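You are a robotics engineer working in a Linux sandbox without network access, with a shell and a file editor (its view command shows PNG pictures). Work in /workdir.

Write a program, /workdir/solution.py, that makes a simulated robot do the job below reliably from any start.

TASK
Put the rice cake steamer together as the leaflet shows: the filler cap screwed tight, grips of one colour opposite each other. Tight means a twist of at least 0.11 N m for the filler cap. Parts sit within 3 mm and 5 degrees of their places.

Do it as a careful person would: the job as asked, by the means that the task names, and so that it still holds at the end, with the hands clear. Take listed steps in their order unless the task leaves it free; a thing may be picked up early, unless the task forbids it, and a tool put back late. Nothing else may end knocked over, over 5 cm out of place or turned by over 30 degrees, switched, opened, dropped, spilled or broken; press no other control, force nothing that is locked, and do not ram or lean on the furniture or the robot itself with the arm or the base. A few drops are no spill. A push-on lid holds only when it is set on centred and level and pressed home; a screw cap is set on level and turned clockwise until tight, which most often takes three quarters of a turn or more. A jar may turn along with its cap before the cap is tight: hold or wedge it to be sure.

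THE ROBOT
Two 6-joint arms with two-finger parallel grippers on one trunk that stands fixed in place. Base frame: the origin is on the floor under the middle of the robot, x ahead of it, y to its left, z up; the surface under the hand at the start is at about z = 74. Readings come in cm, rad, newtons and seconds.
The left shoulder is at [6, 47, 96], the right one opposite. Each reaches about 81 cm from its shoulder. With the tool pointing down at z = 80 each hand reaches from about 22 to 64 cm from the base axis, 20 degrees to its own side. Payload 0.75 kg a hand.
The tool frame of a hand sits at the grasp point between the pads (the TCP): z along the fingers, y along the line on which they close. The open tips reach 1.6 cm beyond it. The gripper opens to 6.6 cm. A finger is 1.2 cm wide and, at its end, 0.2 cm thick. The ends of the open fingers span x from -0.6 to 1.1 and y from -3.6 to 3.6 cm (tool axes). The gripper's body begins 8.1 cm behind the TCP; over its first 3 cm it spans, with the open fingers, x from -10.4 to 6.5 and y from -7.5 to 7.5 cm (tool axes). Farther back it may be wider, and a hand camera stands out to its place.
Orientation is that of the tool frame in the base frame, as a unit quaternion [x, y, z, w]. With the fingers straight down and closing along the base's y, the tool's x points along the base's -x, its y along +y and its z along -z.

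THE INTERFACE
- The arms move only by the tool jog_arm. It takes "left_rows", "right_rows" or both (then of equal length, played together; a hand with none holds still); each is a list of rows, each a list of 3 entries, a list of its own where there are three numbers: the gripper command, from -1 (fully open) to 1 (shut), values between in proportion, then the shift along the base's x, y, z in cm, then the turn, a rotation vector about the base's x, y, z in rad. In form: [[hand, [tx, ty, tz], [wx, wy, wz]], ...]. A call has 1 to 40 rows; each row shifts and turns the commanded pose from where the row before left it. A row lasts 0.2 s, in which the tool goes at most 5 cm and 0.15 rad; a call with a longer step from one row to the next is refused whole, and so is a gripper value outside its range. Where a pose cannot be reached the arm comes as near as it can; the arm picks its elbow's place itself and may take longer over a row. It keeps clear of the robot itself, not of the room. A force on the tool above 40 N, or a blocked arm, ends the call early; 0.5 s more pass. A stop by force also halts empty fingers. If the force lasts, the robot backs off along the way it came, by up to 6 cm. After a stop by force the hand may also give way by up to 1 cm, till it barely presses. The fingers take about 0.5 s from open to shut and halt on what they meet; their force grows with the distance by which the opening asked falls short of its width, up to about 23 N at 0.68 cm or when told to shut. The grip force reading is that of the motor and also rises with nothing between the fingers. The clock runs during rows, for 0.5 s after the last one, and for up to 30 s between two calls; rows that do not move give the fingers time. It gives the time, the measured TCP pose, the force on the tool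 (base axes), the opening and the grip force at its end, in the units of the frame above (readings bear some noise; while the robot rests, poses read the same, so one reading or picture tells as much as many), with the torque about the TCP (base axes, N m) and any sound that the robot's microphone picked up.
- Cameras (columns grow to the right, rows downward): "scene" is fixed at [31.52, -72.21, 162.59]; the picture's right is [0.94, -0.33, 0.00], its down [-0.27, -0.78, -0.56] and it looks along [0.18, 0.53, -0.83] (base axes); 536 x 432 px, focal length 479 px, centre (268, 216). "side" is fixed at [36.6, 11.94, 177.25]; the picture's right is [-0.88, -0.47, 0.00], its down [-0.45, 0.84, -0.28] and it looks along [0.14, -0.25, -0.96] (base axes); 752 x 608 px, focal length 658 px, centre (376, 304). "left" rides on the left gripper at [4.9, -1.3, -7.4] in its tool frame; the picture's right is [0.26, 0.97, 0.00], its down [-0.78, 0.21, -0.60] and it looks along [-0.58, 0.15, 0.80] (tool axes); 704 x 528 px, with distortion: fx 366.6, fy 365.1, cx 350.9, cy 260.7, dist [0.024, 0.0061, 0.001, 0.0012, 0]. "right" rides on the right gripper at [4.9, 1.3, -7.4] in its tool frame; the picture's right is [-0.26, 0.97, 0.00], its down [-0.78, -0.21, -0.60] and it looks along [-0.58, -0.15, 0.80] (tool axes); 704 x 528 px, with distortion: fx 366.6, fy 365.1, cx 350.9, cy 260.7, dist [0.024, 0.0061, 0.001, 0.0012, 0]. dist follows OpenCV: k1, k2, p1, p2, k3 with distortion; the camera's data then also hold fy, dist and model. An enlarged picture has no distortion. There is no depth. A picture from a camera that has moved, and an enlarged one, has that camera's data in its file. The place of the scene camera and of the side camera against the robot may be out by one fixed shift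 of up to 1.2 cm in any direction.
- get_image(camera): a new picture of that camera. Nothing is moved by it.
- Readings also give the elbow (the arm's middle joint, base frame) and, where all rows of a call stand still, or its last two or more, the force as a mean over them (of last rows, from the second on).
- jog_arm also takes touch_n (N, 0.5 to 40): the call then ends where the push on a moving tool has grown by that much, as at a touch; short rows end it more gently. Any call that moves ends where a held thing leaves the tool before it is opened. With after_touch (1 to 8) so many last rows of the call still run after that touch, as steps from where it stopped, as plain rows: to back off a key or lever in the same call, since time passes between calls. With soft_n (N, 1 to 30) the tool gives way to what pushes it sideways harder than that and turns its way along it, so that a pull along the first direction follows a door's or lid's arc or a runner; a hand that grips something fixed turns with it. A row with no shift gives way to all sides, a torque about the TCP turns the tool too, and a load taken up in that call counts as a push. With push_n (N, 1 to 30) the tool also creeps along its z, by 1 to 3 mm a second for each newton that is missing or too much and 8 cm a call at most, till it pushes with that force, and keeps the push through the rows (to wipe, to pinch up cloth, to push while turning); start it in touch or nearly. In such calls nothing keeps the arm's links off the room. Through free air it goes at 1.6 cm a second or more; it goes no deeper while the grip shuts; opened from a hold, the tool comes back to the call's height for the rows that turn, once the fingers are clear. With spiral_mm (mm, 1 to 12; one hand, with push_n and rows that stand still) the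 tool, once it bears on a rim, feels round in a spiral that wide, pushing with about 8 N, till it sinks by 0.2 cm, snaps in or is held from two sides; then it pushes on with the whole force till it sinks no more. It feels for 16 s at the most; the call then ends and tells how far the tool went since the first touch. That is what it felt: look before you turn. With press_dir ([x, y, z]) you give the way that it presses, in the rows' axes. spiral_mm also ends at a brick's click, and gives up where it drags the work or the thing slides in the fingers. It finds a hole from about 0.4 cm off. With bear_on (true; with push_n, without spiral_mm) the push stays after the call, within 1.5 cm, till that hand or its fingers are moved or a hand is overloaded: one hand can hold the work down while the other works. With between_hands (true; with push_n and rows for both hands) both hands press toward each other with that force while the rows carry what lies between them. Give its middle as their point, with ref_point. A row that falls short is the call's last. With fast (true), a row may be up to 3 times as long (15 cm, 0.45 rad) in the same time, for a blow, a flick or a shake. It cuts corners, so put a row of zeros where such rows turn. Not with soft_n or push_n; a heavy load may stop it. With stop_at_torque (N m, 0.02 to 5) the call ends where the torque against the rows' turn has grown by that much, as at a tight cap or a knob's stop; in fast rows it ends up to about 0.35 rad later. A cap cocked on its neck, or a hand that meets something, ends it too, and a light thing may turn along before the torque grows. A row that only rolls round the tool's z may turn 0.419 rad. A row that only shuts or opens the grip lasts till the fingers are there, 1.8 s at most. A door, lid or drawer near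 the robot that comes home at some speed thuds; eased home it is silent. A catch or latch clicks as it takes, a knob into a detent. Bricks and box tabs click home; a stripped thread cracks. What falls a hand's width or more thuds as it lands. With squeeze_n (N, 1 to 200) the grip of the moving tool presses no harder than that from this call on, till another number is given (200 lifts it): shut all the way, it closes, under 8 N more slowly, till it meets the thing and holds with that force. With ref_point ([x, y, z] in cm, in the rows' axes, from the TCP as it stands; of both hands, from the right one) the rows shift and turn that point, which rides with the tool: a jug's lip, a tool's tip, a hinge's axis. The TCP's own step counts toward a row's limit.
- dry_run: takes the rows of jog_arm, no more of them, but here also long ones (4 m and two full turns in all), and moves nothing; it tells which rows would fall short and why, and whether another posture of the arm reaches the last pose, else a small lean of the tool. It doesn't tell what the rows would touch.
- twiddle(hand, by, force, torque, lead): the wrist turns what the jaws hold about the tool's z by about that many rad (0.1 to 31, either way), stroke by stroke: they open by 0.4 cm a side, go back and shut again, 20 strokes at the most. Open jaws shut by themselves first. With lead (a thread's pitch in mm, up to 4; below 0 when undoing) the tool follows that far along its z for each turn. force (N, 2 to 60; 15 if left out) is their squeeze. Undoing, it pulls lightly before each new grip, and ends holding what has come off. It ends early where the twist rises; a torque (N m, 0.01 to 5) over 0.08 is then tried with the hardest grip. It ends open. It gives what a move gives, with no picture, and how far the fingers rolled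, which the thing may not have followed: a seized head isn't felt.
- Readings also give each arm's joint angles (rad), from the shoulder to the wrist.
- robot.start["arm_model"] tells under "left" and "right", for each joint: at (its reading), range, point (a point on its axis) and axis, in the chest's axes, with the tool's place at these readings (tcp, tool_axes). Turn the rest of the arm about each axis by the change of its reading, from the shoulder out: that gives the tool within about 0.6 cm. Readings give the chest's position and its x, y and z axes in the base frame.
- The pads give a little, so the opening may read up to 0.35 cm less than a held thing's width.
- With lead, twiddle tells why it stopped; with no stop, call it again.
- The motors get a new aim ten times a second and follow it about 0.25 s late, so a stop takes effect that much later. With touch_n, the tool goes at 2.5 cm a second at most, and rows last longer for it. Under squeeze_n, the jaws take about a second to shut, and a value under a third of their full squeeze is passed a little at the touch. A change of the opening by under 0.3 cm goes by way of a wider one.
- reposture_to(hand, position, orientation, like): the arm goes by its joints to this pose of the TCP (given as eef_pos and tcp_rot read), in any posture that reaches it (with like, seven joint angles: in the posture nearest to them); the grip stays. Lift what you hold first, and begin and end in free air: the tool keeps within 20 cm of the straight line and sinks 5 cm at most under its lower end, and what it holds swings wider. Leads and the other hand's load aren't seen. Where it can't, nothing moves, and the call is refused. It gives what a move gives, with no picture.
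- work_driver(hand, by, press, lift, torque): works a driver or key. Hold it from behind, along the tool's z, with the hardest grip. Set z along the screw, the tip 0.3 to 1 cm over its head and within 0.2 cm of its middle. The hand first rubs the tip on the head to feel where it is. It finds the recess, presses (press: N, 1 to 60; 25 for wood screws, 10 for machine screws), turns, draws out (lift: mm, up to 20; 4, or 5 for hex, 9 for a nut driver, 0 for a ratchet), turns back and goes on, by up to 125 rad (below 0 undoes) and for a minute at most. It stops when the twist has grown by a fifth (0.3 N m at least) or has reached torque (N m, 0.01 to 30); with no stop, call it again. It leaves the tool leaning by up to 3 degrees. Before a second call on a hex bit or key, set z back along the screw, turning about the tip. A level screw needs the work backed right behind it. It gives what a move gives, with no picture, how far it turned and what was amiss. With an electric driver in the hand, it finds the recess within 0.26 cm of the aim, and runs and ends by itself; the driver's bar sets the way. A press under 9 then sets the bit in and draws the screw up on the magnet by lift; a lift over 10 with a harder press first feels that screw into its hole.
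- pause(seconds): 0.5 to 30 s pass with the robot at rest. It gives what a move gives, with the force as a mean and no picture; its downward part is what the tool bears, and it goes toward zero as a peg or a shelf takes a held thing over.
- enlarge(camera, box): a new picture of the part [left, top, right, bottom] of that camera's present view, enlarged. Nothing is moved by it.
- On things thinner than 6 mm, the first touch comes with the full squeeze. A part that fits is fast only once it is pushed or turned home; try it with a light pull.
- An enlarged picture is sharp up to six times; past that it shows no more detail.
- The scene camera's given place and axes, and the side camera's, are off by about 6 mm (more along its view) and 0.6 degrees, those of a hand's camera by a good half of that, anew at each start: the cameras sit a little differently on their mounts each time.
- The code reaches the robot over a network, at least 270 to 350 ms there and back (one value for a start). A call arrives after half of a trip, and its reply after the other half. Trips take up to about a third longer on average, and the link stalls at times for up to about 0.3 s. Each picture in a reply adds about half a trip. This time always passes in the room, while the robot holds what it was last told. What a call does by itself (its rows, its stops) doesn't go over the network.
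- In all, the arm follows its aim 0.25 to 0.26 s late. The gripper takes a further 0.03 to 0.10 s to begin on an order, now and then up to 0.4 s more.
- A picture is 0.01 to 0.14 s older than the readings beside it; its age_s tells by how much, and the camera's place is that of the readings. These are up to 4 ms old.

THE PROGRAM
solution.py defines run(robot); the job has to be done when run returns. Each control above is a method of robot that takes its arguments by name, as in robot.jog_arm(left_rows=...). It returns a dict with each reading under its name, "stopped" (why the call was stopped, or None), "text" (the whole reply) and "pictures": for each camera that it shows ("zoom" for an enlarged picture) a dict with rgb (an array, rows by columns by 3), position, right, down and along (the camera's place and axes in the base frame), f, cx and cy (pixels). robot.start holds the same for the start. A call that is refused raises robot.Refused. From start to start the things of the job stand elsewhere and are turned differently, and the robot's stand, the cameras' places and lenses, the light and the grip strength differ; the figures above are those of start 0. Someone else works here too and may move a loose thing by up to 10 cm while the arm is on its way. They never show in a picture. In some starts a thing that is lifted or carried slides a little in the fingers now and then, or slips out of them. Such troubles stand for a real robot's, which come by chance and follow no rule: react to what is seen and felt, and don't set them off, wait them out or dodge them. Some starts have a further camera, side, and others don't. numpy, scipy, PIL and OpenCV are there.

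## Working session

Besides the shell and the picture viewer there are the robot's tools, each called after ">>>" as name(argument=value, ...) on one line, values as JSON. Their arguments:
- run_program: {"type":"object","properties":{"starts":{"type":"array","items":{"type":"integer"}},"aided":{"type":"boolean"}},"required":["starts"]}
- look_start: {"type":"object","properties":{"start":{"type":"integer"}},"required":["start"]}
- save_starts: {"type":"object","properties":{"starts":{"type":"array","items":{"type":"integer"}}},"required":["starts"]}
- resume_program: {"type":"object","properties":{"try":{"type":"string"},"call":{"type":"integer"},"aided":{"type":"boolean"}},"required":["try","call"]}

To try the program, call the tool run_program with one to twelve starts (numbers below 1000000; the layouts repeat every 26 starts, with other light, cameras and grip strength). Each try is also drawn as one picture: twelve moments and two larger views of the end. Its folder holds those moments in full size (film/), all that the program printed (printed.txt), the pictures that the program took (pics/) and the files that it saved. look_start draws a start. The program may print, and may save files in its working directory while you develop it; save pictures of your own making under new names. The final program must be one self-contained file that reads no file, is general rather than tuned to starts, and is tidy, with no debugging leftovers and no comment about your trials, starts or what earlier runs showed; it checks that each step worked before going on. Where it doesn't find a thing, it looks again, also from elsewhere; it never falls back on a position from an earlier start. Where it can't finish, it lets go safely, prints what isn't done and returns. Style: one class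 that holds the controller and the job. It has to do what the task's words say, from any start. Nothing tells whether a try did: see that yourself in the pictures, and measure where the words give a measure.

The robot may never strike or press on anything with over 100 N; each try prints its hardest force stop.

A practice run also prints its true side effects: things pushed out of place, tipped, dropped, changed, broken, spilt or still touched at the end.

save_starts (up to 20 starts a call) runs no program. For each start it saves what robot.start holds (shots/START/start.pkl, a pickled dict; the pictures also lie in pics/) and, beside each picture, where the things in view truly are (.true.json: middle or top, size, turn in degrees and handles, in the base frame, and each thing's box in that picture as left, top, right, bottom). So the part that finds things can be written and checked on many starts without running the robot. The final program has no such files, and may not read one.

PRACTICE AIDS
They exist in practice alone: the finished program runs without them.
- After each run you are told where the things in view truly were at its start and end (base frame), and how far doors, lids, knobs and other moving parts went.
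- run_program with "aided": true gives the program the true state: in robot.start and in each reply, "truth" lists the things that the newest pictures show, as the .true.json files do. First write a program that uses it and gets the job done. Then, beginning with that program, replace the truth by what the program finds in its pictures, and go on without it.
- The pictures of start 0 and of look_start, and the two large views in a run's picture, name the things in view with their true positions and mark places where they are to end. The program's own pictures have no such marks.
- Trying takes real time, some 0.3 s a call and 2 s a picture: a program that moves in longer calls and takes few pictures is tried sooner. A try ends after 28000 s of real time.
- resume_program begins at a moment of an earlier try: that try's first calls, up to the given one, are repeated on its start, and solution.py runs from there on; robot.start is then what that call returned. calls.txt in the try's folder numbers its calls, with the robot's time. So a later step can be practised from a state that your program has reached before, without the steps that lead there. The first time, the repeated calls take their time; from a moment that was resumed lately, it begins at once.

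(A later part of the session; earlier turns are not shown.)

```bash
cd /workdir; cat src/c_ctrl.py | sed -n 420,899p
```

```text
    def locate(self, view, thing, within):
        """Measures a thing that stands near its known place; false if it is not there."""
        perched = thing.p[2] > TABLE + 2 and not thing.seat
        pose = measure(view, thing, within, self.solids(thing), rise=0.2 * perched)
        if pose.score < 0.35 or pose.share < 0.45 or pose.seen < 0.2:
            return False
        thing.p, thing.axes = pose.p, pose.axes
        self.restack()
        return True

    def confirm(self, arm, thing, within):
        """Looks at a thing from where the hand is; a thing that is not there has to be searched for."""
        if not self.locate(self.look(arm), thing, within):
            thing.lost = True
            raise RuntimeError(f'the {thing.kind} is not where it was')

    def overlook(self, arm, place, views):
        """Pictures of a place from poses given as (how far short of it, height, swing, tilt)."""
        arm.grip, azimuth = -1.0, bearing(place - arm.shoulder)
        for back, height, swing, tilt in views:
            R = orient(azimuth + swing, tilt)
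            p = np.r_[(place - back * heading(azimuth))[:2], height]
            self.travel(arm, within_reach(arm, p + 1.5 * heading(azimuth), R) - 1.5 * heading(azimuth), R)
            yield self.look(arm)

    def sweep(self):
        """Pictures of the whole table from both hands."""
        views = []
        for arm in self.arms:
            inward = -np.sign(arm.shoulder[1])
            arm.grip = -1.0
            for reach, height, *angles in SURVEY:
                angle, swing, tilt = np.radians(angles) * [inward, inward, 1]
                if arm is self.right or angles[0] > 0:
                    p, R = np.r_[(arm.shoulder + reach * heading(angle))[:2], height], orient(angle + swing, tilt)
                    self.travel(arm, within_reach(arm, p, R), R)
                    views.append(self.look(arm))
            arm.balance = white_balance([view for view in views if view.arm is arm])
        return views

    def survey(self):
        """Finds all parts and the table's edges, and calibrates both arms on what they see."""
        views, sightings = self.sweep(), []
        for kind, colour, _ in PARTS:
            sort, places = make_thing(kind, colour, None), starting_places(kind)
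            for view in views if SHAPES[kind].radius < 5 else ():
                for found in detect(view, sort, places[apart(places, view.eye) < 62], 0.72 if kind == 'seal' else 0.55):
                    sightings += sightings_of(view, sort, found.p) if found.seen > 0.8 else []
        calibrate(self.arms, views, [s for s in sightings if s.label.startswith(('cap', 'grip'))], (6, 4, 3, 2))
        if calibrate(self.arms, views, sightings, (2, 1, 0.5, 0.3, 0.2)) > 0.35:
            raise RuntimeError('the views of the table do not agree')
        self.things = []
        for kind, colour, count in PARTS:
            places, solids = starting_places(kind), self.solids()
            clear = (apart(places[:, None], solids) - solids[:, 3]).min(1) > SHAPES[kind].radius - 0.6
            places = find(views, make_thing(kind, colour, None), places[clear], count, solids)
            if len(places) < count:
                raise RuntimeError(f'only {len(places)} of {count} found: {colour or ""} {kind}')
            self.things += [make_thing(kind, colour, p) for p in places]
        self.pot, self.guard, self.lid = (next(t for t in self.things if t.kind == k) for k in ('pot', 'guard', 'lid'))
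        overview = list(views)
        for arm, disc in ((self.right, self.guard), (self.left, self.lid)):
            views += self.overlook(arm, disc.p, CLOSE_UPS)
            views += self.overlook(arm, self.pot.p, CLOSE_UPS[:1])
        self.refine(views)
        self.map_table(overview)

    def refine(self, views):
        """Calibrates on the parts' outlines, and places each part by the view that shows it best."""
        sightings, best = [], []
        for thing in self.things:
            solids, shown = self.solids(thing), []
            for view in views:
                if apart(thing.p, view.eye) < 55 and match(
                        view, marks_of(thing, False), thing.p[None], thing.axes, 0.3, solids=solids)[1][0] > 0.7:
                    pose = measure(view, thing, 1.2, solids, rise=0.5)
                    if pose.share > 0.65 and pose.score > 0.4:
                        sightings += sightings_of(view, thing, pose.p, pose.axes)
                        shown.append((pose.share * pose.seen / norm(pose.p - view.eye), view))
            best.append(max(shown, key=lambda entry: entry[0], default=(0, None))[1])
        calibrate(self.arms, views, sightings, (0.5, 0.3, 0.15, 0.08))
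        for thing, view in zip(self.things, best):
            if view:
                self.locate(view, thing, 1.2)

    def map_table(self, views):
        """The table's usable corners, and the rack and the wall as fixed solids."""
        low = np.min([t.p[:2] - SHAPES[t.kind].radius for t in self.things], 0)
        high = np.max([t.p[:2] + SHAPES[t.kind].radius for t in self.things], 0)
        x, y, _ = np.eye(3)
        along_x, along_y = np.arange(2, 24.0)[:, None] * x, np.arange(0, high[1] - low[1])[:, None] * y
        corner = np.r_[low, TABLE]
        front = low[0] - min(table_edge(views, corner, -x, along_y), 8)
        left = high[1] + table_edge(views, np.r_[low[0], high[1], TABLE], y, along_x)
        right = max(low[1] - min(table_edge(views, corner, -y, along_x), 25), min(left - TABLE_WIDTH, low[1]))
        self.table = np.array([[front, right], [max(self.pot.p[0] + SHAPES['pot'].radius + 2, LEAFLET_EDGE), left]])
        pegs = np.array(sorted((t.p for t in self.things if t.kind == 'tube'), key=lambda p: p[1]))
        overhang = (pegs[-1] - pegs[0]) / 12
        board = np.linspace(pegs[0] - overhang, pegs[-1] + overhang, 8)
        self.fixtures = ([(p[0], p[1], -9, 3.0, TABLE + RACK_BOARD) for p in board]
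                         + [(p[0], p[1], -9, 0.95, PEG_TOP) for p in pegs] + [(55, left + 500, -9, 500, 200)])

    def search(self, thing):
        """Finds a lost thing again: in its seat, around its last place, or on the whole table."""
        seat = self.next_seat()
        if thing.kind == seat.kind and not thing.seat and apart(thing.p, self.foot_of(seat)) < 2.5:
            if self.inspect(self.right, thing, seat) and thing.kind == 'cap':
                self.set_seat(thing, None)  # only the twist tells whether it is tight
        arm = min(self.arms, key=lambda arm: apart(thing.p, arm.shoulder))
        solids = self.solids(self.pot, *self.placed()) if thing is self.pot or thing.seat else self.solids()
        for scope in (16, 40, 160):
            if not thing.lost:
                return
            views = list(self.overlook(arm, thing.p, OVERLOOKS)) if scope < 100 else self.sweep()
            places = resting_places(thing.kind, solids, np.maximum(thing.p[:2] - scope, self.table[0]),
                                    np.minimum(thing.p[:2] + scope, (FIELD[1][0], self.table[1, 1])))
            if thing.seat:
                places[:, 2] = thing.p[2]
            for place in find(views, thing, places, 1, solids):
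                thing.p, thing.lost = place, False
                self.restack()
            arm = self.right
        if thing.lost:
            raise LookupError(f'the {thing.kind} is nowhere to be seen')

    # ------------------------------------------------------------ handling

    def held_pose(self, arm, foot, azimuth):
        """The tool pose that has the held part upright with its foot at foot."""
        R = orient(azimuth, arm.hold.tilt)
        R = rot(np.cross(R @ arm.hold.axes[:, 2], UP)) @ R
        return foot - R @ arm.hold.foot, R

    def lose_hold(self, arm):
        thing, (p, R) = arm.hold.thing, self.pose(arm)
        thing.p, thing.lost = np.r_[(p + R @ arm.hold.foot)[:2], TABLE], True
        arm.hold = None
        raise RuntimeError(f'the {thing.kind} has left the fingers')

    def check_hold(self, arm):
        """Measures how the part sits in the fingers. Gives the picture, with the part masked."""
        view, hold = self.look(arm), arm.hold
        pose = measure_held(view, hold.thing, hold)
        hold.sure = pose.share > 0.45
        if hold.sure:
            hold.foot, hold.axes = view.R.T @ (pose.p - view.p), view.R.T @ pose.axes
        shape = SHAPES[hold.thing.kind]
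        outline = np.vstack([ring(shape.radius, z, 24) for z in (0, shape.height if shape.radius < 5 else 1)])
        cover(view, project(view, view.p + (hold.foot + outline @ hold.axes.T) @ view.R.T), 4)
        return view

    def grasp(self, plan):
        """Closes the fingers on a thing that the hand is over."""
        arm, thing, shape = plan.arm, plan.thing, SHAPES[plan.thing.kind]
        arm.grip = 1 - 2 * (shape.width + PLAY_TO_TAKE) / FULL_OPENING
        self.glide(arm, *self.grasp_pose(thing.kind, thing.p + hover(thing) * UP, plan.azimuth, plan.tilt), 1.2)
        self.confirm(arm, thing, 0.8)
        p, R = self.grasp_pose(thing.kind, thing.p, plan.azimuth, plan.tilt)
        self.glide(arm, p + 0.9 * UP, R, 0.8)
        reached = self.steer(arm, 0 * UP, p, 0.45, 0.1)
        if reached:
            self.set_fingers(arm, 0)
        if not reached or not -0.45 < self.opening(arm) - shape.width < (1.1 if thing.kind == 'lid' else 0.25):
            thing.lost = True
            raise RuntimeError(f'the fingers missed the {thing.kind}')

    def pick(self, plan):
        arm, thing, start = plan.arm, plan.thing, plan.thing.p
        p, R = self.grasp_pose(thing.kind, start + (hover(thing) + 3) * UP, plan.azimuth, plan.tilt)
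        arm.grip = -1.0
        self.travel(arm, within_reach(arm, p - 3 * R[:, 2], R), R)
        self.confirm(arm, thing, 3.0)
        if apart(thing.p, start) > 1.2:
            raise RuntimeError(f'the {thing.kind} has moved')
        self.grasp(plan)
        p, R = self.pose(arm)
        arm.hold = Record(thing=thing, tilt=plan.tilt, azimuth=plan.azimuth, foot=R.T @ (thing.p - p) * [1, 0, 1],
                          axes=R.T @ thing.axes, sure=False,
                          origin=altered(plan, foot=thing.p, final=plan.azimuth, seat=None))
        around = self.solids()
        around = around[apart(around, thing.p) < around[:, 3] + SHAPES[thing.kind].radius - 0.3]
        self.rise(arm, max(around[:, 4].max(initial=0) + 1.2 - thing.p[2], 2.5), 0.7)
        self.check_hold(arm)

    def let_go(self, arm):
        arm.hold = None
        self.set_fingers(arm, self.opening(arm) + 0.15 + PLAY_TO_LEAVE)

    def put_down(self, plan):
        arm, thing = plan.arm, plan.arm.hold.thing
        shape = SHAPES[thing.kind]
        self.travel(arm, *self.held_pose(arm, plan.foot + 2.5 * UP, plan.final))
        self.check_hold(arm)
        self.glide(arm, *self.held_pose(arm, plan.foot + 0.8 * UP, plan.final), 0.8)
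        self.steer(arm, arm.hold.foot, plan.foot - 0.05 * UP, 0.4)
        self.let_go(arm)
        self.book(plan)
        self.rise(arm, min(shape.height - shape.tip, 3) + 3)
        self.set_fingers(arm, FULL_OPENING)
        self.confirm(arm, thing, 1.5)

    def drag(self, plan):
        arm, start, goal = plan.arm, self.pot.p, plan.foot
        if not self.locate(next(self.overlook(arm, start, OVERLOOKS)), self.pot, 3.0):
            self.pot.lost = True
        if self.pot.lost or apart(self.pot.p, start) > 1.5:
            raise RuntimeError('the pot has moved')
        plan = self.plan_drag(goal) or plan
        arm, ((p, R), end) = plan.arm, plan.poses
        arm.grip = 1.0
        self.travel(arm, within_reach(arm, p + (HOOK_DEPTH + 3) * UP, R), R)
        self.glide(arm, p, R, 0.8)
        self.glide(arm, *end, 0.9, touching=True)
        self.book(plan)
        self.glide(arm, end[0] - 1.8 * plan.way, end[1])
        self.rise(arm, HOOK_DEPTH + 3)
        if not self.locate(next(self.overlook(arm, goal, OVERLOOKS)), self.pot, 4.0):
            self.pot.lost = True

    # ------------------------------------------------------------ the job

    def lay_out_seats(self):
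        """The leaflet's steps in order. A seat lies on a base; a part enters it so far above its foot."""
        def seat(kind, base, offset, entry, colour=None):
            return Record(kind=kind, colour=colour, base=base, offset=offset, entry=entry, part=None)

        pot, nozzle, feet = SHAPES['pot'].height, SHAPES['nozzle'].height, ring(NOZZLE_CIRCLE, LID_PLATE, 4)
        ring_height = SHAPES['seal'].height
        self.seats = [seat('guard', self.pot, LEDGE * UP, pot - LEDGE), seat('lid', self.pot, (pot - SPIGOT) * UP, SPIGOT),
                      seat('cap', self.lid, FLANGE_TOP * UP, NECK_TOP - FLANGE_TOP)]
        self.seats += [seat('seal', self.lid, foot, nozzle) for foot in feet]
        self.seats += [seat('tube', self.lid, foot + ring_height * UP, nozzle - ring_height) for foot in feet]
        self.seats += [seat('grip', self.lid, foot + ring_height * UP, SHAPES['tube'].height, colour)
                       for foot, colour in zip(feet, ('green', 'purple') * 2)]

    def foot_of(self, seat):
        return seat.base.p + seat.base.axes @ seat.offset

    def placed(self):
        return [seat.part for seat in self.seats if seat.part]

    def set_seat(self, thing, seat):
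        """Enters into the map in which seat a thing is, if in any."""
        if thing.seat:
            thing.seat.part = None
        if seat:
            seat.part, thing.p = thing, self.foot_of(seat)
        thing.seat = seat
        self.lid.load = sum(part.seat.base is self.lid for part in self.placed())
        self.restack()

    def restack(self):
        """Moves the parts that are in place along with the pot or the lid."""
        if self.seats and self.lid.seat:
            self.pot.p = np.r_[self.lid.p[:2], TABLE]
        for thing in self.placed():
            thing.p = self.foot_of(thing.seat)

    def guide_of(self, seat):
        """What a small part is lowered onto."""
        foot = self.foot_of(seat)
        if seat.kind == 'grip':
            return min((t for t in self.placed() if t.kind == 'tube'), key=lambda t: apart(t.p, foot))
        return make_thing('neck' if seat.kind == 'cap' else 'nozzle', None, np.r_[foot[:2], self.lid.p[2] + LID_PLATE])

    def sight_pot(self, plan):
        """Measures the pot from just above the pose in which a disc will go in."""
        arm = plan.arm
        p, R = self.grasp_pose('guard', self.pot.p + 18 * UP, plan.final, plan.tilt)
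        arm.grip = -1.0
        self.travel(arm, within_reach(arm, p - 3 * heading(plan.final), R), R)
        self.confirm(arm, self.pot, 2.0)

    def sight_guide(self, arm, seat, azimuth):
        """Measures the top of the nozzle, neck or tube in one picture with the held part."""
        guide = self.guide_of(seat)
        top = guide.p + SHAPES[guide.kind].height * UP
        out, side = heading(azimuth), heading(azimuth + np.pi / 2)
        shifts = [z * UP + x * out + y * side for z in (2.5, 4, 6) for x in (1.5, 0, 3, -2) for y in (0, 3, -3)]
        poses = [self.held_pose(arm, top + shift, azimuth) for shift in shifts]
        for _ in range(2):
            p, R = self.viewpoint(arm, guide, poses)
            self.travel(arm, p, R)
            view = self.check_hold(arm)
            for within, least in ((0.45, 0.55), (1.5, 0.7)):
                pose = measure(view, guide, within, self.solids(guide), lean=0.03 * (guide.kind == 'tube'))
                if pose.score > 0.35 and pose.share > least and pose.seen > least - 0.15:
                    return pose.p + SHAPES[guide.kind].height * pose.axes[:, 2]
            poses = [other for other in poses if apart(other[0], p) > 2.5]
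        self.lid.lost = True
        raise RuntimeError(f'the {guide.kind} is not where it was')

    def enter(self, arm, seat, azimuth):
        """Brings the held part's foot just into its seat; false if it catches."""
        small = seat.base is self.lid
        if small:
            mouth = self.sight_guide(arm, seat, azimuth)
        else:
            mouth = self.foot_of(seat) + seat.entry * UP
            self.travel(arm, *self.held_pose(arm, mouth + 3 * UP, azimuth))
            self.check_hold(arm)
        self.glide(arm, *self.held_pose(arm, mouth + 2.1 * UP, azimuth), 0.8)
        self.glide(arm, *self.held_pose(arm, mouth + 1.4 * UP, azimuth), 0.35)
        self.check_hold(arm)
        if not arm.hold.sure or (arm.view.R @ arm.hold.axes)[2, 2] < np.cos(0.05):
            return False
        depth = CAP_START if seat.kind == 'cap' else min(seat.entry, 1.1)
        if not (self.steer(arm, arm.hold.foot, mouth + 0.25 * UP, 0.3, 0.06)
                and self.steer(arm, arm.hold.foot, mouth - depth * UP, 0.45)):
            return False
        view = self.check_hold(arm)
        return (arm.hold.sure and (view.p + view.R @ arm.hold.foot)[2] < mouth[2] - min(depth - 0.2, 0.6)
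                and (view.R @ arm.hold.axes)[2, 2] > np.cos(0.1 if small else 0.035))

    def insert(self, plan, azimuth):
        """Takes a part and brings it down to its seat, or the cap to the start of its thread."""
        arm, thing, seat = plan.arm, plan.thing, plan.seat
        if seat.base is self.pot:
            self.sight_pot(plan)
        self.pick(plan)
        for _ in range(4 if seat.base is self.lid else 2):
            if self.enter(arm, seat, azimuth):
                break
            self.rise(arm, 2.5, 0.6)
        else:
            raise RuntimeError(f'the {thing.kind} does not go in')
        p, R = self.pose(arm)
        thing.p = p + R @ arm.hold.foot
        if seat.entry > 1.1:
            goal = np.r_[(self.foot_of(seat) if thing.kind == 'grip' else thing.p)[:2], plan.foot[2]]
            self.glide(arm, p + goal - thing.p + 0.6 * UP, R, 0.5, touching=True)
            self.steer(arm, arm.hold.foot, goal - 0.05 * UP, 0.45)

    def turn_cap(self, arm):
        """One stroke clockwise; true if the cap is tight. Pressing on it keeps the lid from turning along."""
        def twist():
            return -self.reading(arm.name)[1][:, 2] @ self.state[arm.name + '_torque']

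        def roll(step, rows):
            return [(0 * UP, step * arm.aim[1][:, 2])] * rows

        self.jog(arm, roll((STROKE - arm.q[5]) / 40, 40), push_n=CAP_PUSH, stop_at_torque=0.12)
        if not self.state['stopped'] and twist() < TIGHT_TWIST:
            return False
        for _ in range(2):
            self.jog(arm, roll(0.04, 4) + [STILL] * 2, push_n=CAP_PUSH)
            tight = twist() > TIGHT_TWIST
        return tight

    def screw_on(self, plan):
        """Sets the cap on the neck, unless it is there, and turns it, taking hold anew till it is tight."""
        arm, cap = plan.arm, plan.thing
        wound = altered(plan, azimuth=bearing(self.lid.p - arm.shoulder) + STROKE + arm.offsets[5])
        if apart(cap.p, self.lid.p) > 0.8:
            self.insert(plan, wound.azimuth)
        else:
            self.travel(arm, *self.grasp_pose('cap', cap.p + 5 * UP, wound.azimuth, 0.0))
            self.grasp(wound)
        arm.hold = None
        for _ in range(7):
            if self.turn_cap(arm):
                return
            cap.p = np.r_[self.pose(arm)[0][:2], max(cap.p[2] - PITCH * STROKE / np.pi, plan.foot[2])]
            self.let_go(arm)
            self.rise(arm, hover(cap) + 1)
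            self.grasp(wound)
        raise RuntimeError('the cap does not get tight')

    def install(self, plan):
        arm, thing = plan.arm, plan.thing
        if thing.kind == 'cap':
            self.screw_on(plan)
        else:
            self.insert(plan, plan.final)
        self.let_go(arm)
        self.book(plan)
        top = self.solids()[apart(self.solids(), thing.p) < 7, 4].max()
        self.rise(arm, top + 3 - self.pose(arm)[0][2])
        if not self.inspect(arm, thing, plan.seat):
            raise RuntimeError(f'the {thing.kind} does not sit in its place')

    def inspect(self, arm, thing, seat):
        """Whether a part is seen to sit in the seat. If it is not, it counts as loose, or as lost."""
        self.set_seat(thing, seat)
        azimuth, thing.lost = bearing(thing.p - arm.shoulder), False
        poses = [(np.r_[(thing.p - back * heading(azimuth + swing))[:2], z], orient(azimuth + swing))
                 for z in (thing.p[2] + 11, 100) for back in (6, 10, 14) for swing in (0, 0.6, -0.6, 1.2, -1.2, 2, -2)]
        self.set_fingers(arm, FULL_OPENING)
        self.look(arm)
        misfit = None
        for _ in range(3):
            p, R = self.viewpoint(arm, thing, poses)
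            self.travel(arm, p, R)
            view = self.look(arm)
            if thing is not self.lid:
                self.locate(view, seat.base, 1.0)
            pose = measure_seated(view, thing, seat.entry, self.solids(thing))
            if pose.share > 0.5:
                if (apart(pose.p, thing.p) < 0.7 and abs(pose.p[2] - thing.p[2]) < 0.35
                        and pose.axes[2, 2] > np.cos(pose.limit)):
                    if thing is self.lid:
                        self.locate(view, thing, 1.0)
                    return True
                misfit = pose
            poses = [other for other in poses if apart(other[0], p) > 5]
        self.set_seat(thing, None)
        thing.lost = misfit is None
        if misfit:
            thing.p, thing.axes = misfit.p, misfit.axes
        return False

    def next_seat(self):
        """The first open step; among like ones the farthest, so that no hand reaches over a tall part."""
        waiting = [seat for seat in self.seats if not seat.part]
        return max((seat for seat in waiting if seat.kind == waiting[0].kind),
                   key=lambda seat: apart(self.foot_of(seat), self.right.shoulder), default=None)

    def advance(self):
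        """Does the next thing that the state of the table calls for."""
        if not self.seats:
            self.survey()
            return self.lay_out_seats()
        for thing in self.things:
            if thing.lost:
                return self.search(thing)
        move = self.routes and self.next_move()
        if not move:
            self.choose_routes()
            move = self.next_move()
        if not move:
            raise LookupError(f'the {self.next_seat().kind} cannot be brought to its place')
        if move.thing is self.pot:
            self.drag(move)
        elif move.seat:
            self.install(move)
        else:
            self.pick(move)
            self.put_down(move)

    def recover(self):
        """Frees both hands after a setback: what they hold goes down on the table."""
        for arm in self.arms:
            if arm.hold:
                thing, solids, plans = arm.hold.thing, self.solids(), []
                for spot in self.spots_for(thing):
                    if not spot.blockers and len(plans) < 20:
                        cost, final = self.best_azimuth(arm, thing.kind, spot.foot, arm.hold.tilt, solids, 4.0, 1.0)
                        if cost < np.inf:
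                            plans.append(altered(spot, cost=spot.cost + cost, arm=arm, thing=thing, final=final,
                                                 azimuth=arm.hold.azimuth))
                self.put_down(cheapest(plans) or arm.hold.origin)
            elif not arm.parked:
                self.set_fingers(arm, max(self.opening(arm) + 1.5, 4.5))
                self.rise(arm, 4.0)

    def attempt(self, action):
        """Whether the action went through without a setback."""
        try:
            action()
        except (RuntimeError, self.robot.Refused) as setback:
            print(f'Setback: {setback}')
            return False
        return True

    def work(self):
        setbacks, smooth = 0, True
        try:
            for _ in range(120):
                if setbacks > 15 or (self.seats and not self.next_seat()):
                    break
                smooth = self.attempt(self.advance if smooth else self.recover)
                setbacks += not smooth
        except LookupError as reason:
            print(f'Cannot go on: {reason}')
        if not smooth:
            self.attempt(self.recover)
        for arm in self.arms:
            self.attempt(lambda: self.park(arm))
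        undone = [seat.kind for seat in self.seats if not seat.part] if self.seats else ['everything']
        print('Not done: ' + ', '.join(undone) if undone else 'The steamer is put together.')
```

```bash
cd /workdir; cat src/a_head.py; cat src/dev.py
```

```text
"""Assemble the rice cake steamer with two soft arms and their hand cameras.

Lengths are in cm, angles in rad. A thing's place is the middle of its foot.
"""
from copy import copy, deepcopy
from itertools import chain, product
from types import SimpleNamespace as Record

import cv2
import numpy as np
from numpy.linalg import norm
from scipy import ndimage, optimize
from scipy.sparse.csgraph import dijkstra
from scipy.spatial import cKDTree
from scipy.spatial.transform import Rotation

TABLE, TABLE_WIDTH, LEAFLET_EDGE = 74.0, 130.0, 74.5
FIELD = (26, -82), (84, 70)  # corners of the area that is searched
UP = np.array([0.0, 0.0, 1.0])
MIDDLE = np.array([46.0, 0.0, TABLE])  # both hands reach here

# radius, height: the outline. width: what the fingers close on. tip: how high over the
# foot the fingertips stay. pad: how far beyond the TCP the part's axis crosses the pads.
SHAPES = {
    'pot': Record(radius=9.8, height=8.5, bore=9.27),
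    'guard': Record(radius=9.1, height=2.6, width=1.76, tip=0.75, pad=0.8),
    'lid': Record(radius=9.8, height=5.8, width=2.4, tip=2.25, pad=0.8),
    'cap': Record(radius=1.75, height=1.9, width=3.5, tip=0.55, pad=1.0),
    'seal': Record(radius=1.9, height=1.2, width=3.8, tip=0.2, pad=1.1),
    'tube': Record(radius=1.4, height=12.0, width=2.8, tip=9.4, pad=0.2),
    'grip': Record(radius=1.85, height=5.5, width=3.7, tip=3.3, pad=0.4),
    'nozzle': Record(radius=0.9, height=4.47),
    'neck': Record(radius=1.2, height=1.74),
}
LEDGE, GUARD_PLATE = 4.6, 0.42
SPIGOT, LID_PLATE, FLANGE_TOP, NECK_TOP = 1.0, 1.33, 2.0, 3.07
NOZZLE_CIRCLE, NOZZLE_RADIUS = 5.8, 0.9
GUARD_DOTS, DOT_RADIUS = ((2.8, 8), (5.0, 16), (7.2, 24)), 0.17
RACK_BOARD, PEG_TOP, GRAIN = 1.2, 79.0, 0.05

JOINTS = [0, 1, 3, 4, 5, 6]
HEAVY_JOINTS = np.array([False, True, True, False, False, False])
WRIST_TO_TOOL = np.array([[0.0, 0.0, 1.0], [0.0, 1.0, 0.0], [-1.0, 0.0, 0.0]])
FULL_OPENING, FINGER_END = 6.6, 1.6
ERROR_SPREAD = np.array([0.03, 0.012, 0.012, 0.08, 0.04, 0.05, 0.7, 0.4, 0.35, 0.005, 0.007] + [0.3, 0.25, 0.4] + [0.005] * 3)
STRETCH = 59.6  # greatest distance from shoulder to wrist that is asked for

# kind, colour, how many
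PARTS = (('cap', None, 1), ('grip', 'green', 2), ('grip', 'purple', 2), ('tube', None, 4),
         ('pot', None, 1), ('lid', None, 1), ('guard', None, 1), ('seal', None, 4))
# Tool poses to survey from: reach, height, and in degrees the bearing toward the middle, swing and tilt.
SURVEY = ((30, 113, 60, 0, -8), (30, 113, 40, 0, -8), (30, 113, 20, 0, -8), (30, 113, 8, -20, -8),
          (30, 113, -24, 0, -8), (45, 104, -12, -25, -10), (45, 104, 7, -30, -10), (48, 102, 10, 35, 0),
          (42, 108, 22, -30, 12), (48, 102, 36, 30, -12), (46, 104, 52, -20, 5))
# Tool poses about a disc to calibrate from: how far short of it, height, swing and tilt.
CLOSE_UPS = ((12, 98, 0, 0), (10, 96, 1.0, 0), (10, 96, -1.0, 0), (7, 92, 0, 0.5), (8, 92, 0.5, 0.25), (8, 92, -0.5, 0.25))
OVERLOOKS = ((12, 103, 0, 0), (14, 105, 0.6, 0.1), (14, 105, -0.6, 0.1))
INSTALL_TILTS, HOP_TILTS = (0, 10, 20, 28), (0, 10, 20, 28, 36, 44, 50)
# What it costs, a hop being about 3, to leave a part so far from the right shoulder.
COST_OF_REACH = (30, 38, 54, 62, 64, 68, 72, 100), (2.0, 0.0, 0.0, 2.0, 4.0, 5.0, 10.0, 20.0)
GUARD_REACH, WORK_REACH, HOOK_DEPTH, LONGEST_PUSH = 63.0, 57.5, 2.2, 15.0
SHOULDER_LIMIT, WRIST_LIMIT = 1.2, 2.1
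TIGHT_TWIST, CAP_PUSH, CAP_START, PITCH, STROKE = 0.2, 5.0, 0.32, 0.2, 2.55
PLAY_TO_TAKE, PLAY_TO_LEAVE = 1.7, 1.0  # how much wider than a part the fingers open
STILL = np.zeros(3), np.zeros(3)


# ---------------------------------------------------------------- geometry

def rot(vector):
    return cv2.Rodrigues(np.asarray(vector, float))[0]


def rotvec(matrix):
    return Rotation.from_matrix(matrix).as_rotvec()


def turn(axis, angle):
    """Rotation about the x (0), y (1) or z (2) axis."""
    c, s = np.cos(angle), np.sin(angle)
    return np.array([[[1, 0, 0], [0, c, -s], [0, s, c]],
                     [[c, 0, s], [0, 1, 0], [-s, 0, c]],
                     [[c, -s, 0], [s, c, 0], [0, 0, 1]]][axis])


def orient(azimuth, tilt=0.0):
    """Tool axes with the fingers down, leaning out by tilt toward azimuth; the jaws close level."""
    return turn(2, azimuth) @ turn(1, np.pi / 2 - tilt) @ WRIST_TO_TOOL


def bearing(vector):
    return np.arctan2(vector[1], vector[0])


def heading(angle):
    return np.stack([np.cos(angle), np.sin(angle), np.zeros_like(angle)], -1)


def ring(radius, z, count, phase=0.0):
    return radius * heading(phase + np.arange(count) * 2 * np.pi / count) + z * UP


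def apart(a, b):
    """Level distance."""
    return norm(a[..., :2] - b[..., :2], axis=-1)


def off_segment(point, a, b):
    """Level distance of a point from the segments a-b."""
    way, to = (b - a)[..., :2], (point - a)[..., :2]
    share = np.clip((way * to).sum(-1) / ((way * way).sum(-1) + 1e-9), 0, 1)
    return norm(to - share[..., None] * way, axis=-1)


def make_thing(kind, colour, p):
    return Record(kind=kind, colour=colour, p=p, axes=np.eye(3), seat=None, load=0, lost=False)


def cheapest(plans):
    return min(filter(None, plans), key=lambda plan: plan.cost, default=None)


def berth(thing):
    """How far a loose thing has to stay from the middle of the pot or of a disc."""
    return SHAPES['pot'].radius + SHAPES[thing.kind].radius + (3.5 if thing.kind == 'grip' else 1.5)


def hover(thing):
    """How far over their hold on a thing the fingertips are clear of it."""
    return 2.5 if thing.kind == 'lid' else SHAPES[thing.kind].height - SHAPES[thing.kind].tip + 1.2


def nozzles(lid):
    """Where the four nozzles stand on the lid's plate."""
    return lid.p + ring(NOZZLE_CIRCLE, LID_PLATE, 4) @ lid.axes.T


# ---------------------------------------------------------------- the arm

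def make_arm(model, chest):
    """Link lengths from the arm model; a mirrored arm's joints are given the usual signs."""
    side = np.sign(model['axis'][0][2])
    sign = np.array([side, 1, 1, side, 1, side])
    point, at = np.array(model['point']) + chest, np.array(model['at'])[JOINTS] * sign
    shoulder, elbow, wrist = point[1], point[3], point[5]
    upper = elbow - shoulder
    return Record(
        shoulder=shoulder, lean=np.eye(3), offsets=np.zeros(6), upper=norm(upper), fore=norm(wrist - elbow),
        hand=norm(np.array(model['tcp']) + chest - wrist),
        rise=np.arctan2(upper[2], upper @ heading(at[0])) + at[1])


def set_errors(arm, errors):
    """Sets how the real arm differs from the ideal one: joint zeros, its base's pose, its camera's mount."""
    arm.errors, arm.offsets = errors, errors[:6]
    arm.shoulder, arm.lean = arm.ideal.shoulder + errors[6:9], rot([*errors[9:11], 0])
    arm.mount = arm.ideal.mount[0] + errors[11:14], rot(errors[14:]) @ arm.ideal.mount[1]


def elbow_of(arm, q):
    q = q + arm.offsets
    rise = arm.rise - q[1]
    return arm.shoulder + arm.upper * arm.lean @ (np.cos(rise) * heading(q[0]) + np.sin(rise) * UP)


def forward(arm, q):
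    elbow, q = elbow_of(arm, q), q + arm.offsets
    fore = arm.lean @ turn(2, q[0]) @ turn(1, q[1] + q[2] - np.pi / 2)
    R = fore @ turn(0, q[3]) @ turn(1, q[4]) @ turn(0, q[5]) @ WRIST_TO_TOOL
    return elbow + arm.fore * fore[:, 0] + arm.hand * R[:, 2], R


def inverse(arm, p, R):
    """Joint angles with the elbow up; a wrist out of reach is drawn in."""
    w = (p - arm.hand * R[:, 2] - arm.shoulder) @ arm.lean
    d = min(norm(w), arm.upper + arm.fore - 0.02)
    pitch = np.arctan2(w[2], np.hypot(w[0], w[1]))
    upper = pitch + np.arccos((d * d + arm.upper ** 2 - arm.fore ** 2) / (2 * d * arm.upper))
    fore = pitch - np.arccos((d * d + arm.fore ** 2 - arm.upper ** 2) / (2 * d * arm.fore))
    M = (arm.lean @ turn(2, bearing(w)) @ turn(1, -fore)).T @ R @ WRIST_TO_TOOL.T
    way = -1 if M[2, 0] > 0 else 1
    return np.array([bearing(w), arm.rise - upper, np.pi / 2 - fore - arm.rise + upper,
                     np.arctan2(way * M[1, 0], -way * M[2, 0]), way * np.arccos(np.clip(M[0, 0], -1, 1)),
                     np.arctan2(way * M[0, 1], way * M[0, 2])]) - arm.offsets


def jacobian(arm, q, offset):
    """How a point that rides with the tool shifts, and how the tool turns, with each joint."""
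    p, R = forward(arm, q)
    poses = [forward(arm, q + 1e-4 * unit) for unit in np.eye(6)]
    return np.array([np.r_[at - p + (axes - R) @ offset, rotvec(axes @ R.T)] for at, axes in poses]).T / 1e-4


def strain(arm, p, R):
    """A cost that grows as the arm nears its full stretch or its limits, or its wrist gets straight."""
    stretch, q = norm(p - arm.hand * R[:, 2] - arm.shoulder), inverse(arm, p, R)
    if stretch > STRETCH or q[1] > SHOULDER_LIMIT or not 0.2 < q[4] < WRIST_LIMIT:
        return np.inf
    return 0.25 * max(stretch - 56.5, 0) ** 2 + 3 * max(0.45 - q[4], 0)


def within_reach(arm, p, R):
    """The same TCP place, drawn in toward the shoulder if the wrist cannot get there."""
    w = p - arm.hand * R[:, 2] - arm.shoulder
    out = np.hypot(w[0], w[1]) - np.sqrt(STRETCH ** 2 - w[2] ** 2)
    return p - max(out, 0.0) * heading(bearing(w))


def droop(arm, q):
    """Per joint, how far it hangs off its aim, and the half-width of its friction band."""
    p, R = forward(arm, q)
    out = [(at - arm.shoulder) @ heading(q[0]) for at in (elbow_of(arm, q), p - arm.hand * R[:, 2], p)]
    load = 0.094 * out[0] + 0.092 * out[1] + 0.035 * out[2]
    sag = np.array([0, 0.0036 * load, 0.003, 0, 0, 0])
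    band = np.array([0.0025, 0.0095 + 0.00145 * load, 0.008, 0.0025, 0.0037, 0.004])
    return sag, band


def hand_outline(opening):
    """Points on the fingers, the gripper's body and its cameras, in the tool frame."""
    points = []
    for back in np.arange(0.0, 9.8, 1.2):
        for side in (-1, 1):
            for x in (-0.55 - 0.04 * back, 0.55 + 0.24 * back):
                for y in (0.0, 0.25 + 0.2 * back, 0.25 + 0.4 * back):
                    points.append((x, side * (opening / 2 + y), FINGER_END - back))
    for z, wide in ((-8.1, 5.5), (-11.1, 5.5), (-15.0, 3.0), (-20.0, 3.0)):
        points += [(x, y, z) for x in (-3.0, -1.0, 1.0, 3.0) for y in np.linspace(-wide, wide, 7)]
    points += [(x, y, z) for x in np.linspace(-10.4, -4.5, 4) for y in (-2.4, 0, 2.4) for z in (-8.1, -12)]
    points += [(x, y, z) for x in (3.8, 5.2, 6.5) for y in (-2.6, -1, 1, 2.6) for z in (-7.2, -10.5)]
    return np.array(points)


def gaps(points, solids):
    """Least distance of the points from each upright hollow cylinder (x, y, bore, radius, top)."""
    d = np.hypot(points[:, :1] - solids[:, 0], points[:, 1:2] - solids[:, 1])
    beside, above = np.maximum(d - solids[:, 3], solids[:, 2] - d), points[:, 2:] - solids[:, 4]
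    return np.where((beside > 0) & (above > 0), np.hypot(beside, above), np.maximum(beside, above)).min(0)


def solids_of(thing):
    x, y, z = thing.p
    shape = SHAPES[thing.kind]
    if thing.kind == 'pot':
        return [(x, y, shape.bore, shape.radius, z + shape.height)]
    if thing.kind == 'guard':
        return [(x, y, -9, shape.radius, z + GUARD_PLATE), (x, y, -9, shape.width / 2, z + shape.height)]
    if thing.kind == 'lid':
        return [(x, y, -9, shape.radius, z + LID_PLATE), (x, y, -9, shape.width / 2, z + NECK_TOP)] + [
            (n[0], n[1], -9, NOZZLE_RADIUS, z + shape.height) for n in nozzles(thing)]
    return [(x, y, -9, shape.radius, z + shape.height)]


def underside(kind):
    """Points on a carried thing that may meet something, about its foot."""
    radius = SHAPES[kind].radius
    if radius > 5:
        return np.vstack([ring(r, 0, int(4 * r)) for r in (radius, 0.7 * radius, 0.35 * radius)])
    return np.vstack([ring(radius, z, 8) for z in (0, SHAPES[kind].height / 2)])



import pickle, time, sys, traceback
np.set_printoptions(precision=2, suppress=True, linewidth=250)
NAMES={'steamer pot':'pot','splash guard':'guard','steamer lid':'lid','filler cap':'cap','rubber seal':'seal','bamboo tube':'tube','woven grip':'grip'}
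def V(x): return '('+' '.join('%.2f'%v for v in np.ravel(x))+')'
def tap(name):
    f=globals()[name]
    def g(view,thing,*a,**k):
        r=f(view,thing,*a,**k); DEV.measured(name,view,thing,r,a,k); return r
    globals()[name]=g
class Dev(Steamer):
    def __init__(s,robot):
        global DEV; DEV=s
        s.out=open('log.txt','w'); s.truth=robot.start.get('truth',[]); s.n=0; s.meta=[]; s.last={}; s.quiet=False; s.t0=time.time()
        super().__init__(robot)
        for n in('measure','measure_held','measure_seated'): tap(n)
    def log(s,*a): print('%.0f'%s.state['time_s'],*a,file=s.out,flush=True)
    def true_of(s,kind,p,truth=None):
        base={'nozzle':'lid','neck':'lid'}.get(kind,kind)
        c=[t for t in (truth or s.truth) if NAMES.get(t['name'])==base]
        if not c: return np.full(3,np.nan),np.nan
        h=UP*SHAPES[base].height/2; t=min(c,key=lambda t:norm(np.array(t['centre'])-h-p)); f=np.array(t['centre'])-h
        if kind=='neck': f=f+LID_PLATE*UP
        if kind=='nozzle':
            N=f+ring(NOZZLE_CIRCLE,LID_PLATE,4,np.radians(t['yaw']+45)); f=N[apart(N,p).argmin()]
        return f,t['tilt']
    def measured(s,name,view,thing,r,a,k):
        if s.quiet or sys._getframe(2).f_code.co_name=='measure_seated': return
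        who=sys._getframe(2).f_code.co_name; who=sys._getframe(3).f_code.co_name if who in('locate','check_hold') else who
        mid=r.p+(r.axes[:,2]-UP)*SHAPES[thing.kind].height/2; f,tilt=s.true_of(thing.kind,mid,view.truth)
        ref=view.p+view.R@a[0].foot if name=='measure_held' else thing.p
        s.log('  #%d'%view.n,name[8:] or 'see',who,thing.kind,V(r.p),'chg',V(r.p-ref),'err',V(mid-f),'lean %.1f/%.1f'%(np.degrees(np.arccos(min(r.axes[2,2],1))),tilt),'sh %.2f n %d'%(r.share,r.count),'sc %.2f seen %.2f'%(r.score,r.seen) if hasattr(r,'score') else '')
        s.meta[view.n-1]['calls'].append((name,who,deepcopy(altered(thing,seat=bool(thing.seat))),[altered(x,thing=None,origin=None) if isinstance(x,Record) else x for x in a],k))
    def look(s,arm):
        r=s.robot.get_image(camera=arm.name); picture=r['pictures'][arm.name]; s.truth=r.get('truth',[]); s.n+=1
        arm.view=make_view(arm,picture,s.opening(arm)); arm.q=arm.view.q; arm.view.n=s.n; arm.view.truth=s.truth
        s.meta.append(dict(hand=arm.name,pic=dict(picture,rgb=None),opening=s.opening(arm),truth=s.truth,errors=arm.errors,balance=arm.balance,calls=[],who=sys._getframe(1).f_code.co_name))
        return arm.view
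    def jog(s,arm,steps,**o):
        try: super().jog(arm,steps,**o)
        finally:
            T=s.state['text']; h=[l for l in T.split('\n') if 'heard' in l]
            tr={NAMES.get(t['name']):t for t in s.state.get('truth',[])}
            if s.state['stopped'] or h or o: s.log('  jog',arm.name,*o.values(),'STOP',(s.state['stopped'] or '')[:90],*h,'roll %.2f'%arm.q[5],V(s.pose(arm)[0]),'F',s.state[arm.name+'_contact_force'],'tau %.2f'%(-s.reading(arm.name)[1][:,2]@s.state[arm.name+'_torque']),'open',s.opening(arm),*[(k,tr[k]['yaw'],tr[k]['centre']) for k in('cap','lid') if k in tr and o])
    def steer(s,arm,offset,goal,step=.3,within=np.inf):
        t=s.state['time_s']; p,R=s.pose(arm); m0=p+R@offset-goal
        R0=R; r=super().steer(arm,offset,goal,step,within); p,R=s.pose(arm)
        x=''
        if arm.hold: f,tilt=s.true_of(arm.hold.thing.kind,p+R@offset,s.state.get('truth')); x='true %s tilt %.1f'%(V(f),tilt)
        s.log('  steer',r,'from',V(m0),'to',V(p+R@offset-goal),'%.0fs rot %.1f'%(s.state['time_s']-t,np.degrees(norm(rotvec(R@R0.T)))),'F',s.state[arm.name+'_contact_force'],x); return r
    def survey(s):
        s.quiet=True
        try: super().survey()
        finally: s.quiet=False
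        T=list({(t['name'],*np.round(t['centre'][:2])):t for m in s.meta for t in m['truth']}.values())
        s.log('SURVEY',s.table.ravel(),'real %.0f'%(time.time()-s.t0))
        for a in s.arms: s.log('  ',a.name,V(1e3*a.errors[:6]),V(a.errors[6:9]),V(a.errors[11:14]),V(a.balance))
        for t in s.things: s.log('  ',t.kind,t.colour or '',V(t.p),'err',V(t.p-s.true_of(t.kind,t.p,T)[0]))
    def choose_routes(s):
        super().choose_routes(); s.log('ROUTES',s.routes,'real %.0f'%(time.time()-s.t0))
    def pick(s,plan):
        s.log('INSTALL' if plan.seat else 'HOP',plan.arm.name,plan.thing.kind,V(plan.thing.p),'>',V(plan.foot),'tilt %.0f'%np.degrees(plan.tilt),'swing %.0f %.0f'%tuple(np.degrees(a-bearing(p-plan.arm.shoulder)) for a,p in((plan.azimuth,plan.thing.p),(plan.final,plan.foot))),'effort %.1f'%plan.effort)
        super().pick(plan); s.log('  open',s.opening(plan.arm))
    def drag(s,plan):
        s.log('DRAG',plan.arm.name,V(s.pot.p),'>',V(plan.foot),'cost %.1f'%plan.cost); super().drag(plan)
    def enter(s,arm,seat,az):
        r=super().enter(arm,seat,az); s.log('  ENTER',seat.kind,r); return r
    def search(s,thing):
        s.log('SEARCH',thing.kind,V(thing.p)); super().search(thing); s.log('  found',V(thing.p),s.true_of(thing.kind,thing.p))
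    def attempt(s,action):
        def act():
            try: action()
            except Exception as e:
                s.log('SETBACK',repr(e),[(t['name'],t['centre'],t['tilt']) for t in s.state.get('truth',[]) if t.get('tilt',0)>8]); raise
        return super().attempt(act)
def run(robot):
    s=Dev(robot)
    try: s.work()
    except Exception: s.log(traceback.format_exc()); print(traceback.format_exc()[-600:])
    s.log('END real %.0f'%(time.time()-s.t0))
    pickle.dump(dict(ideal={a.name:vars(a.ideal) for a in s.arms},meta=s.meta),open('meta.pkl','wb'))
```

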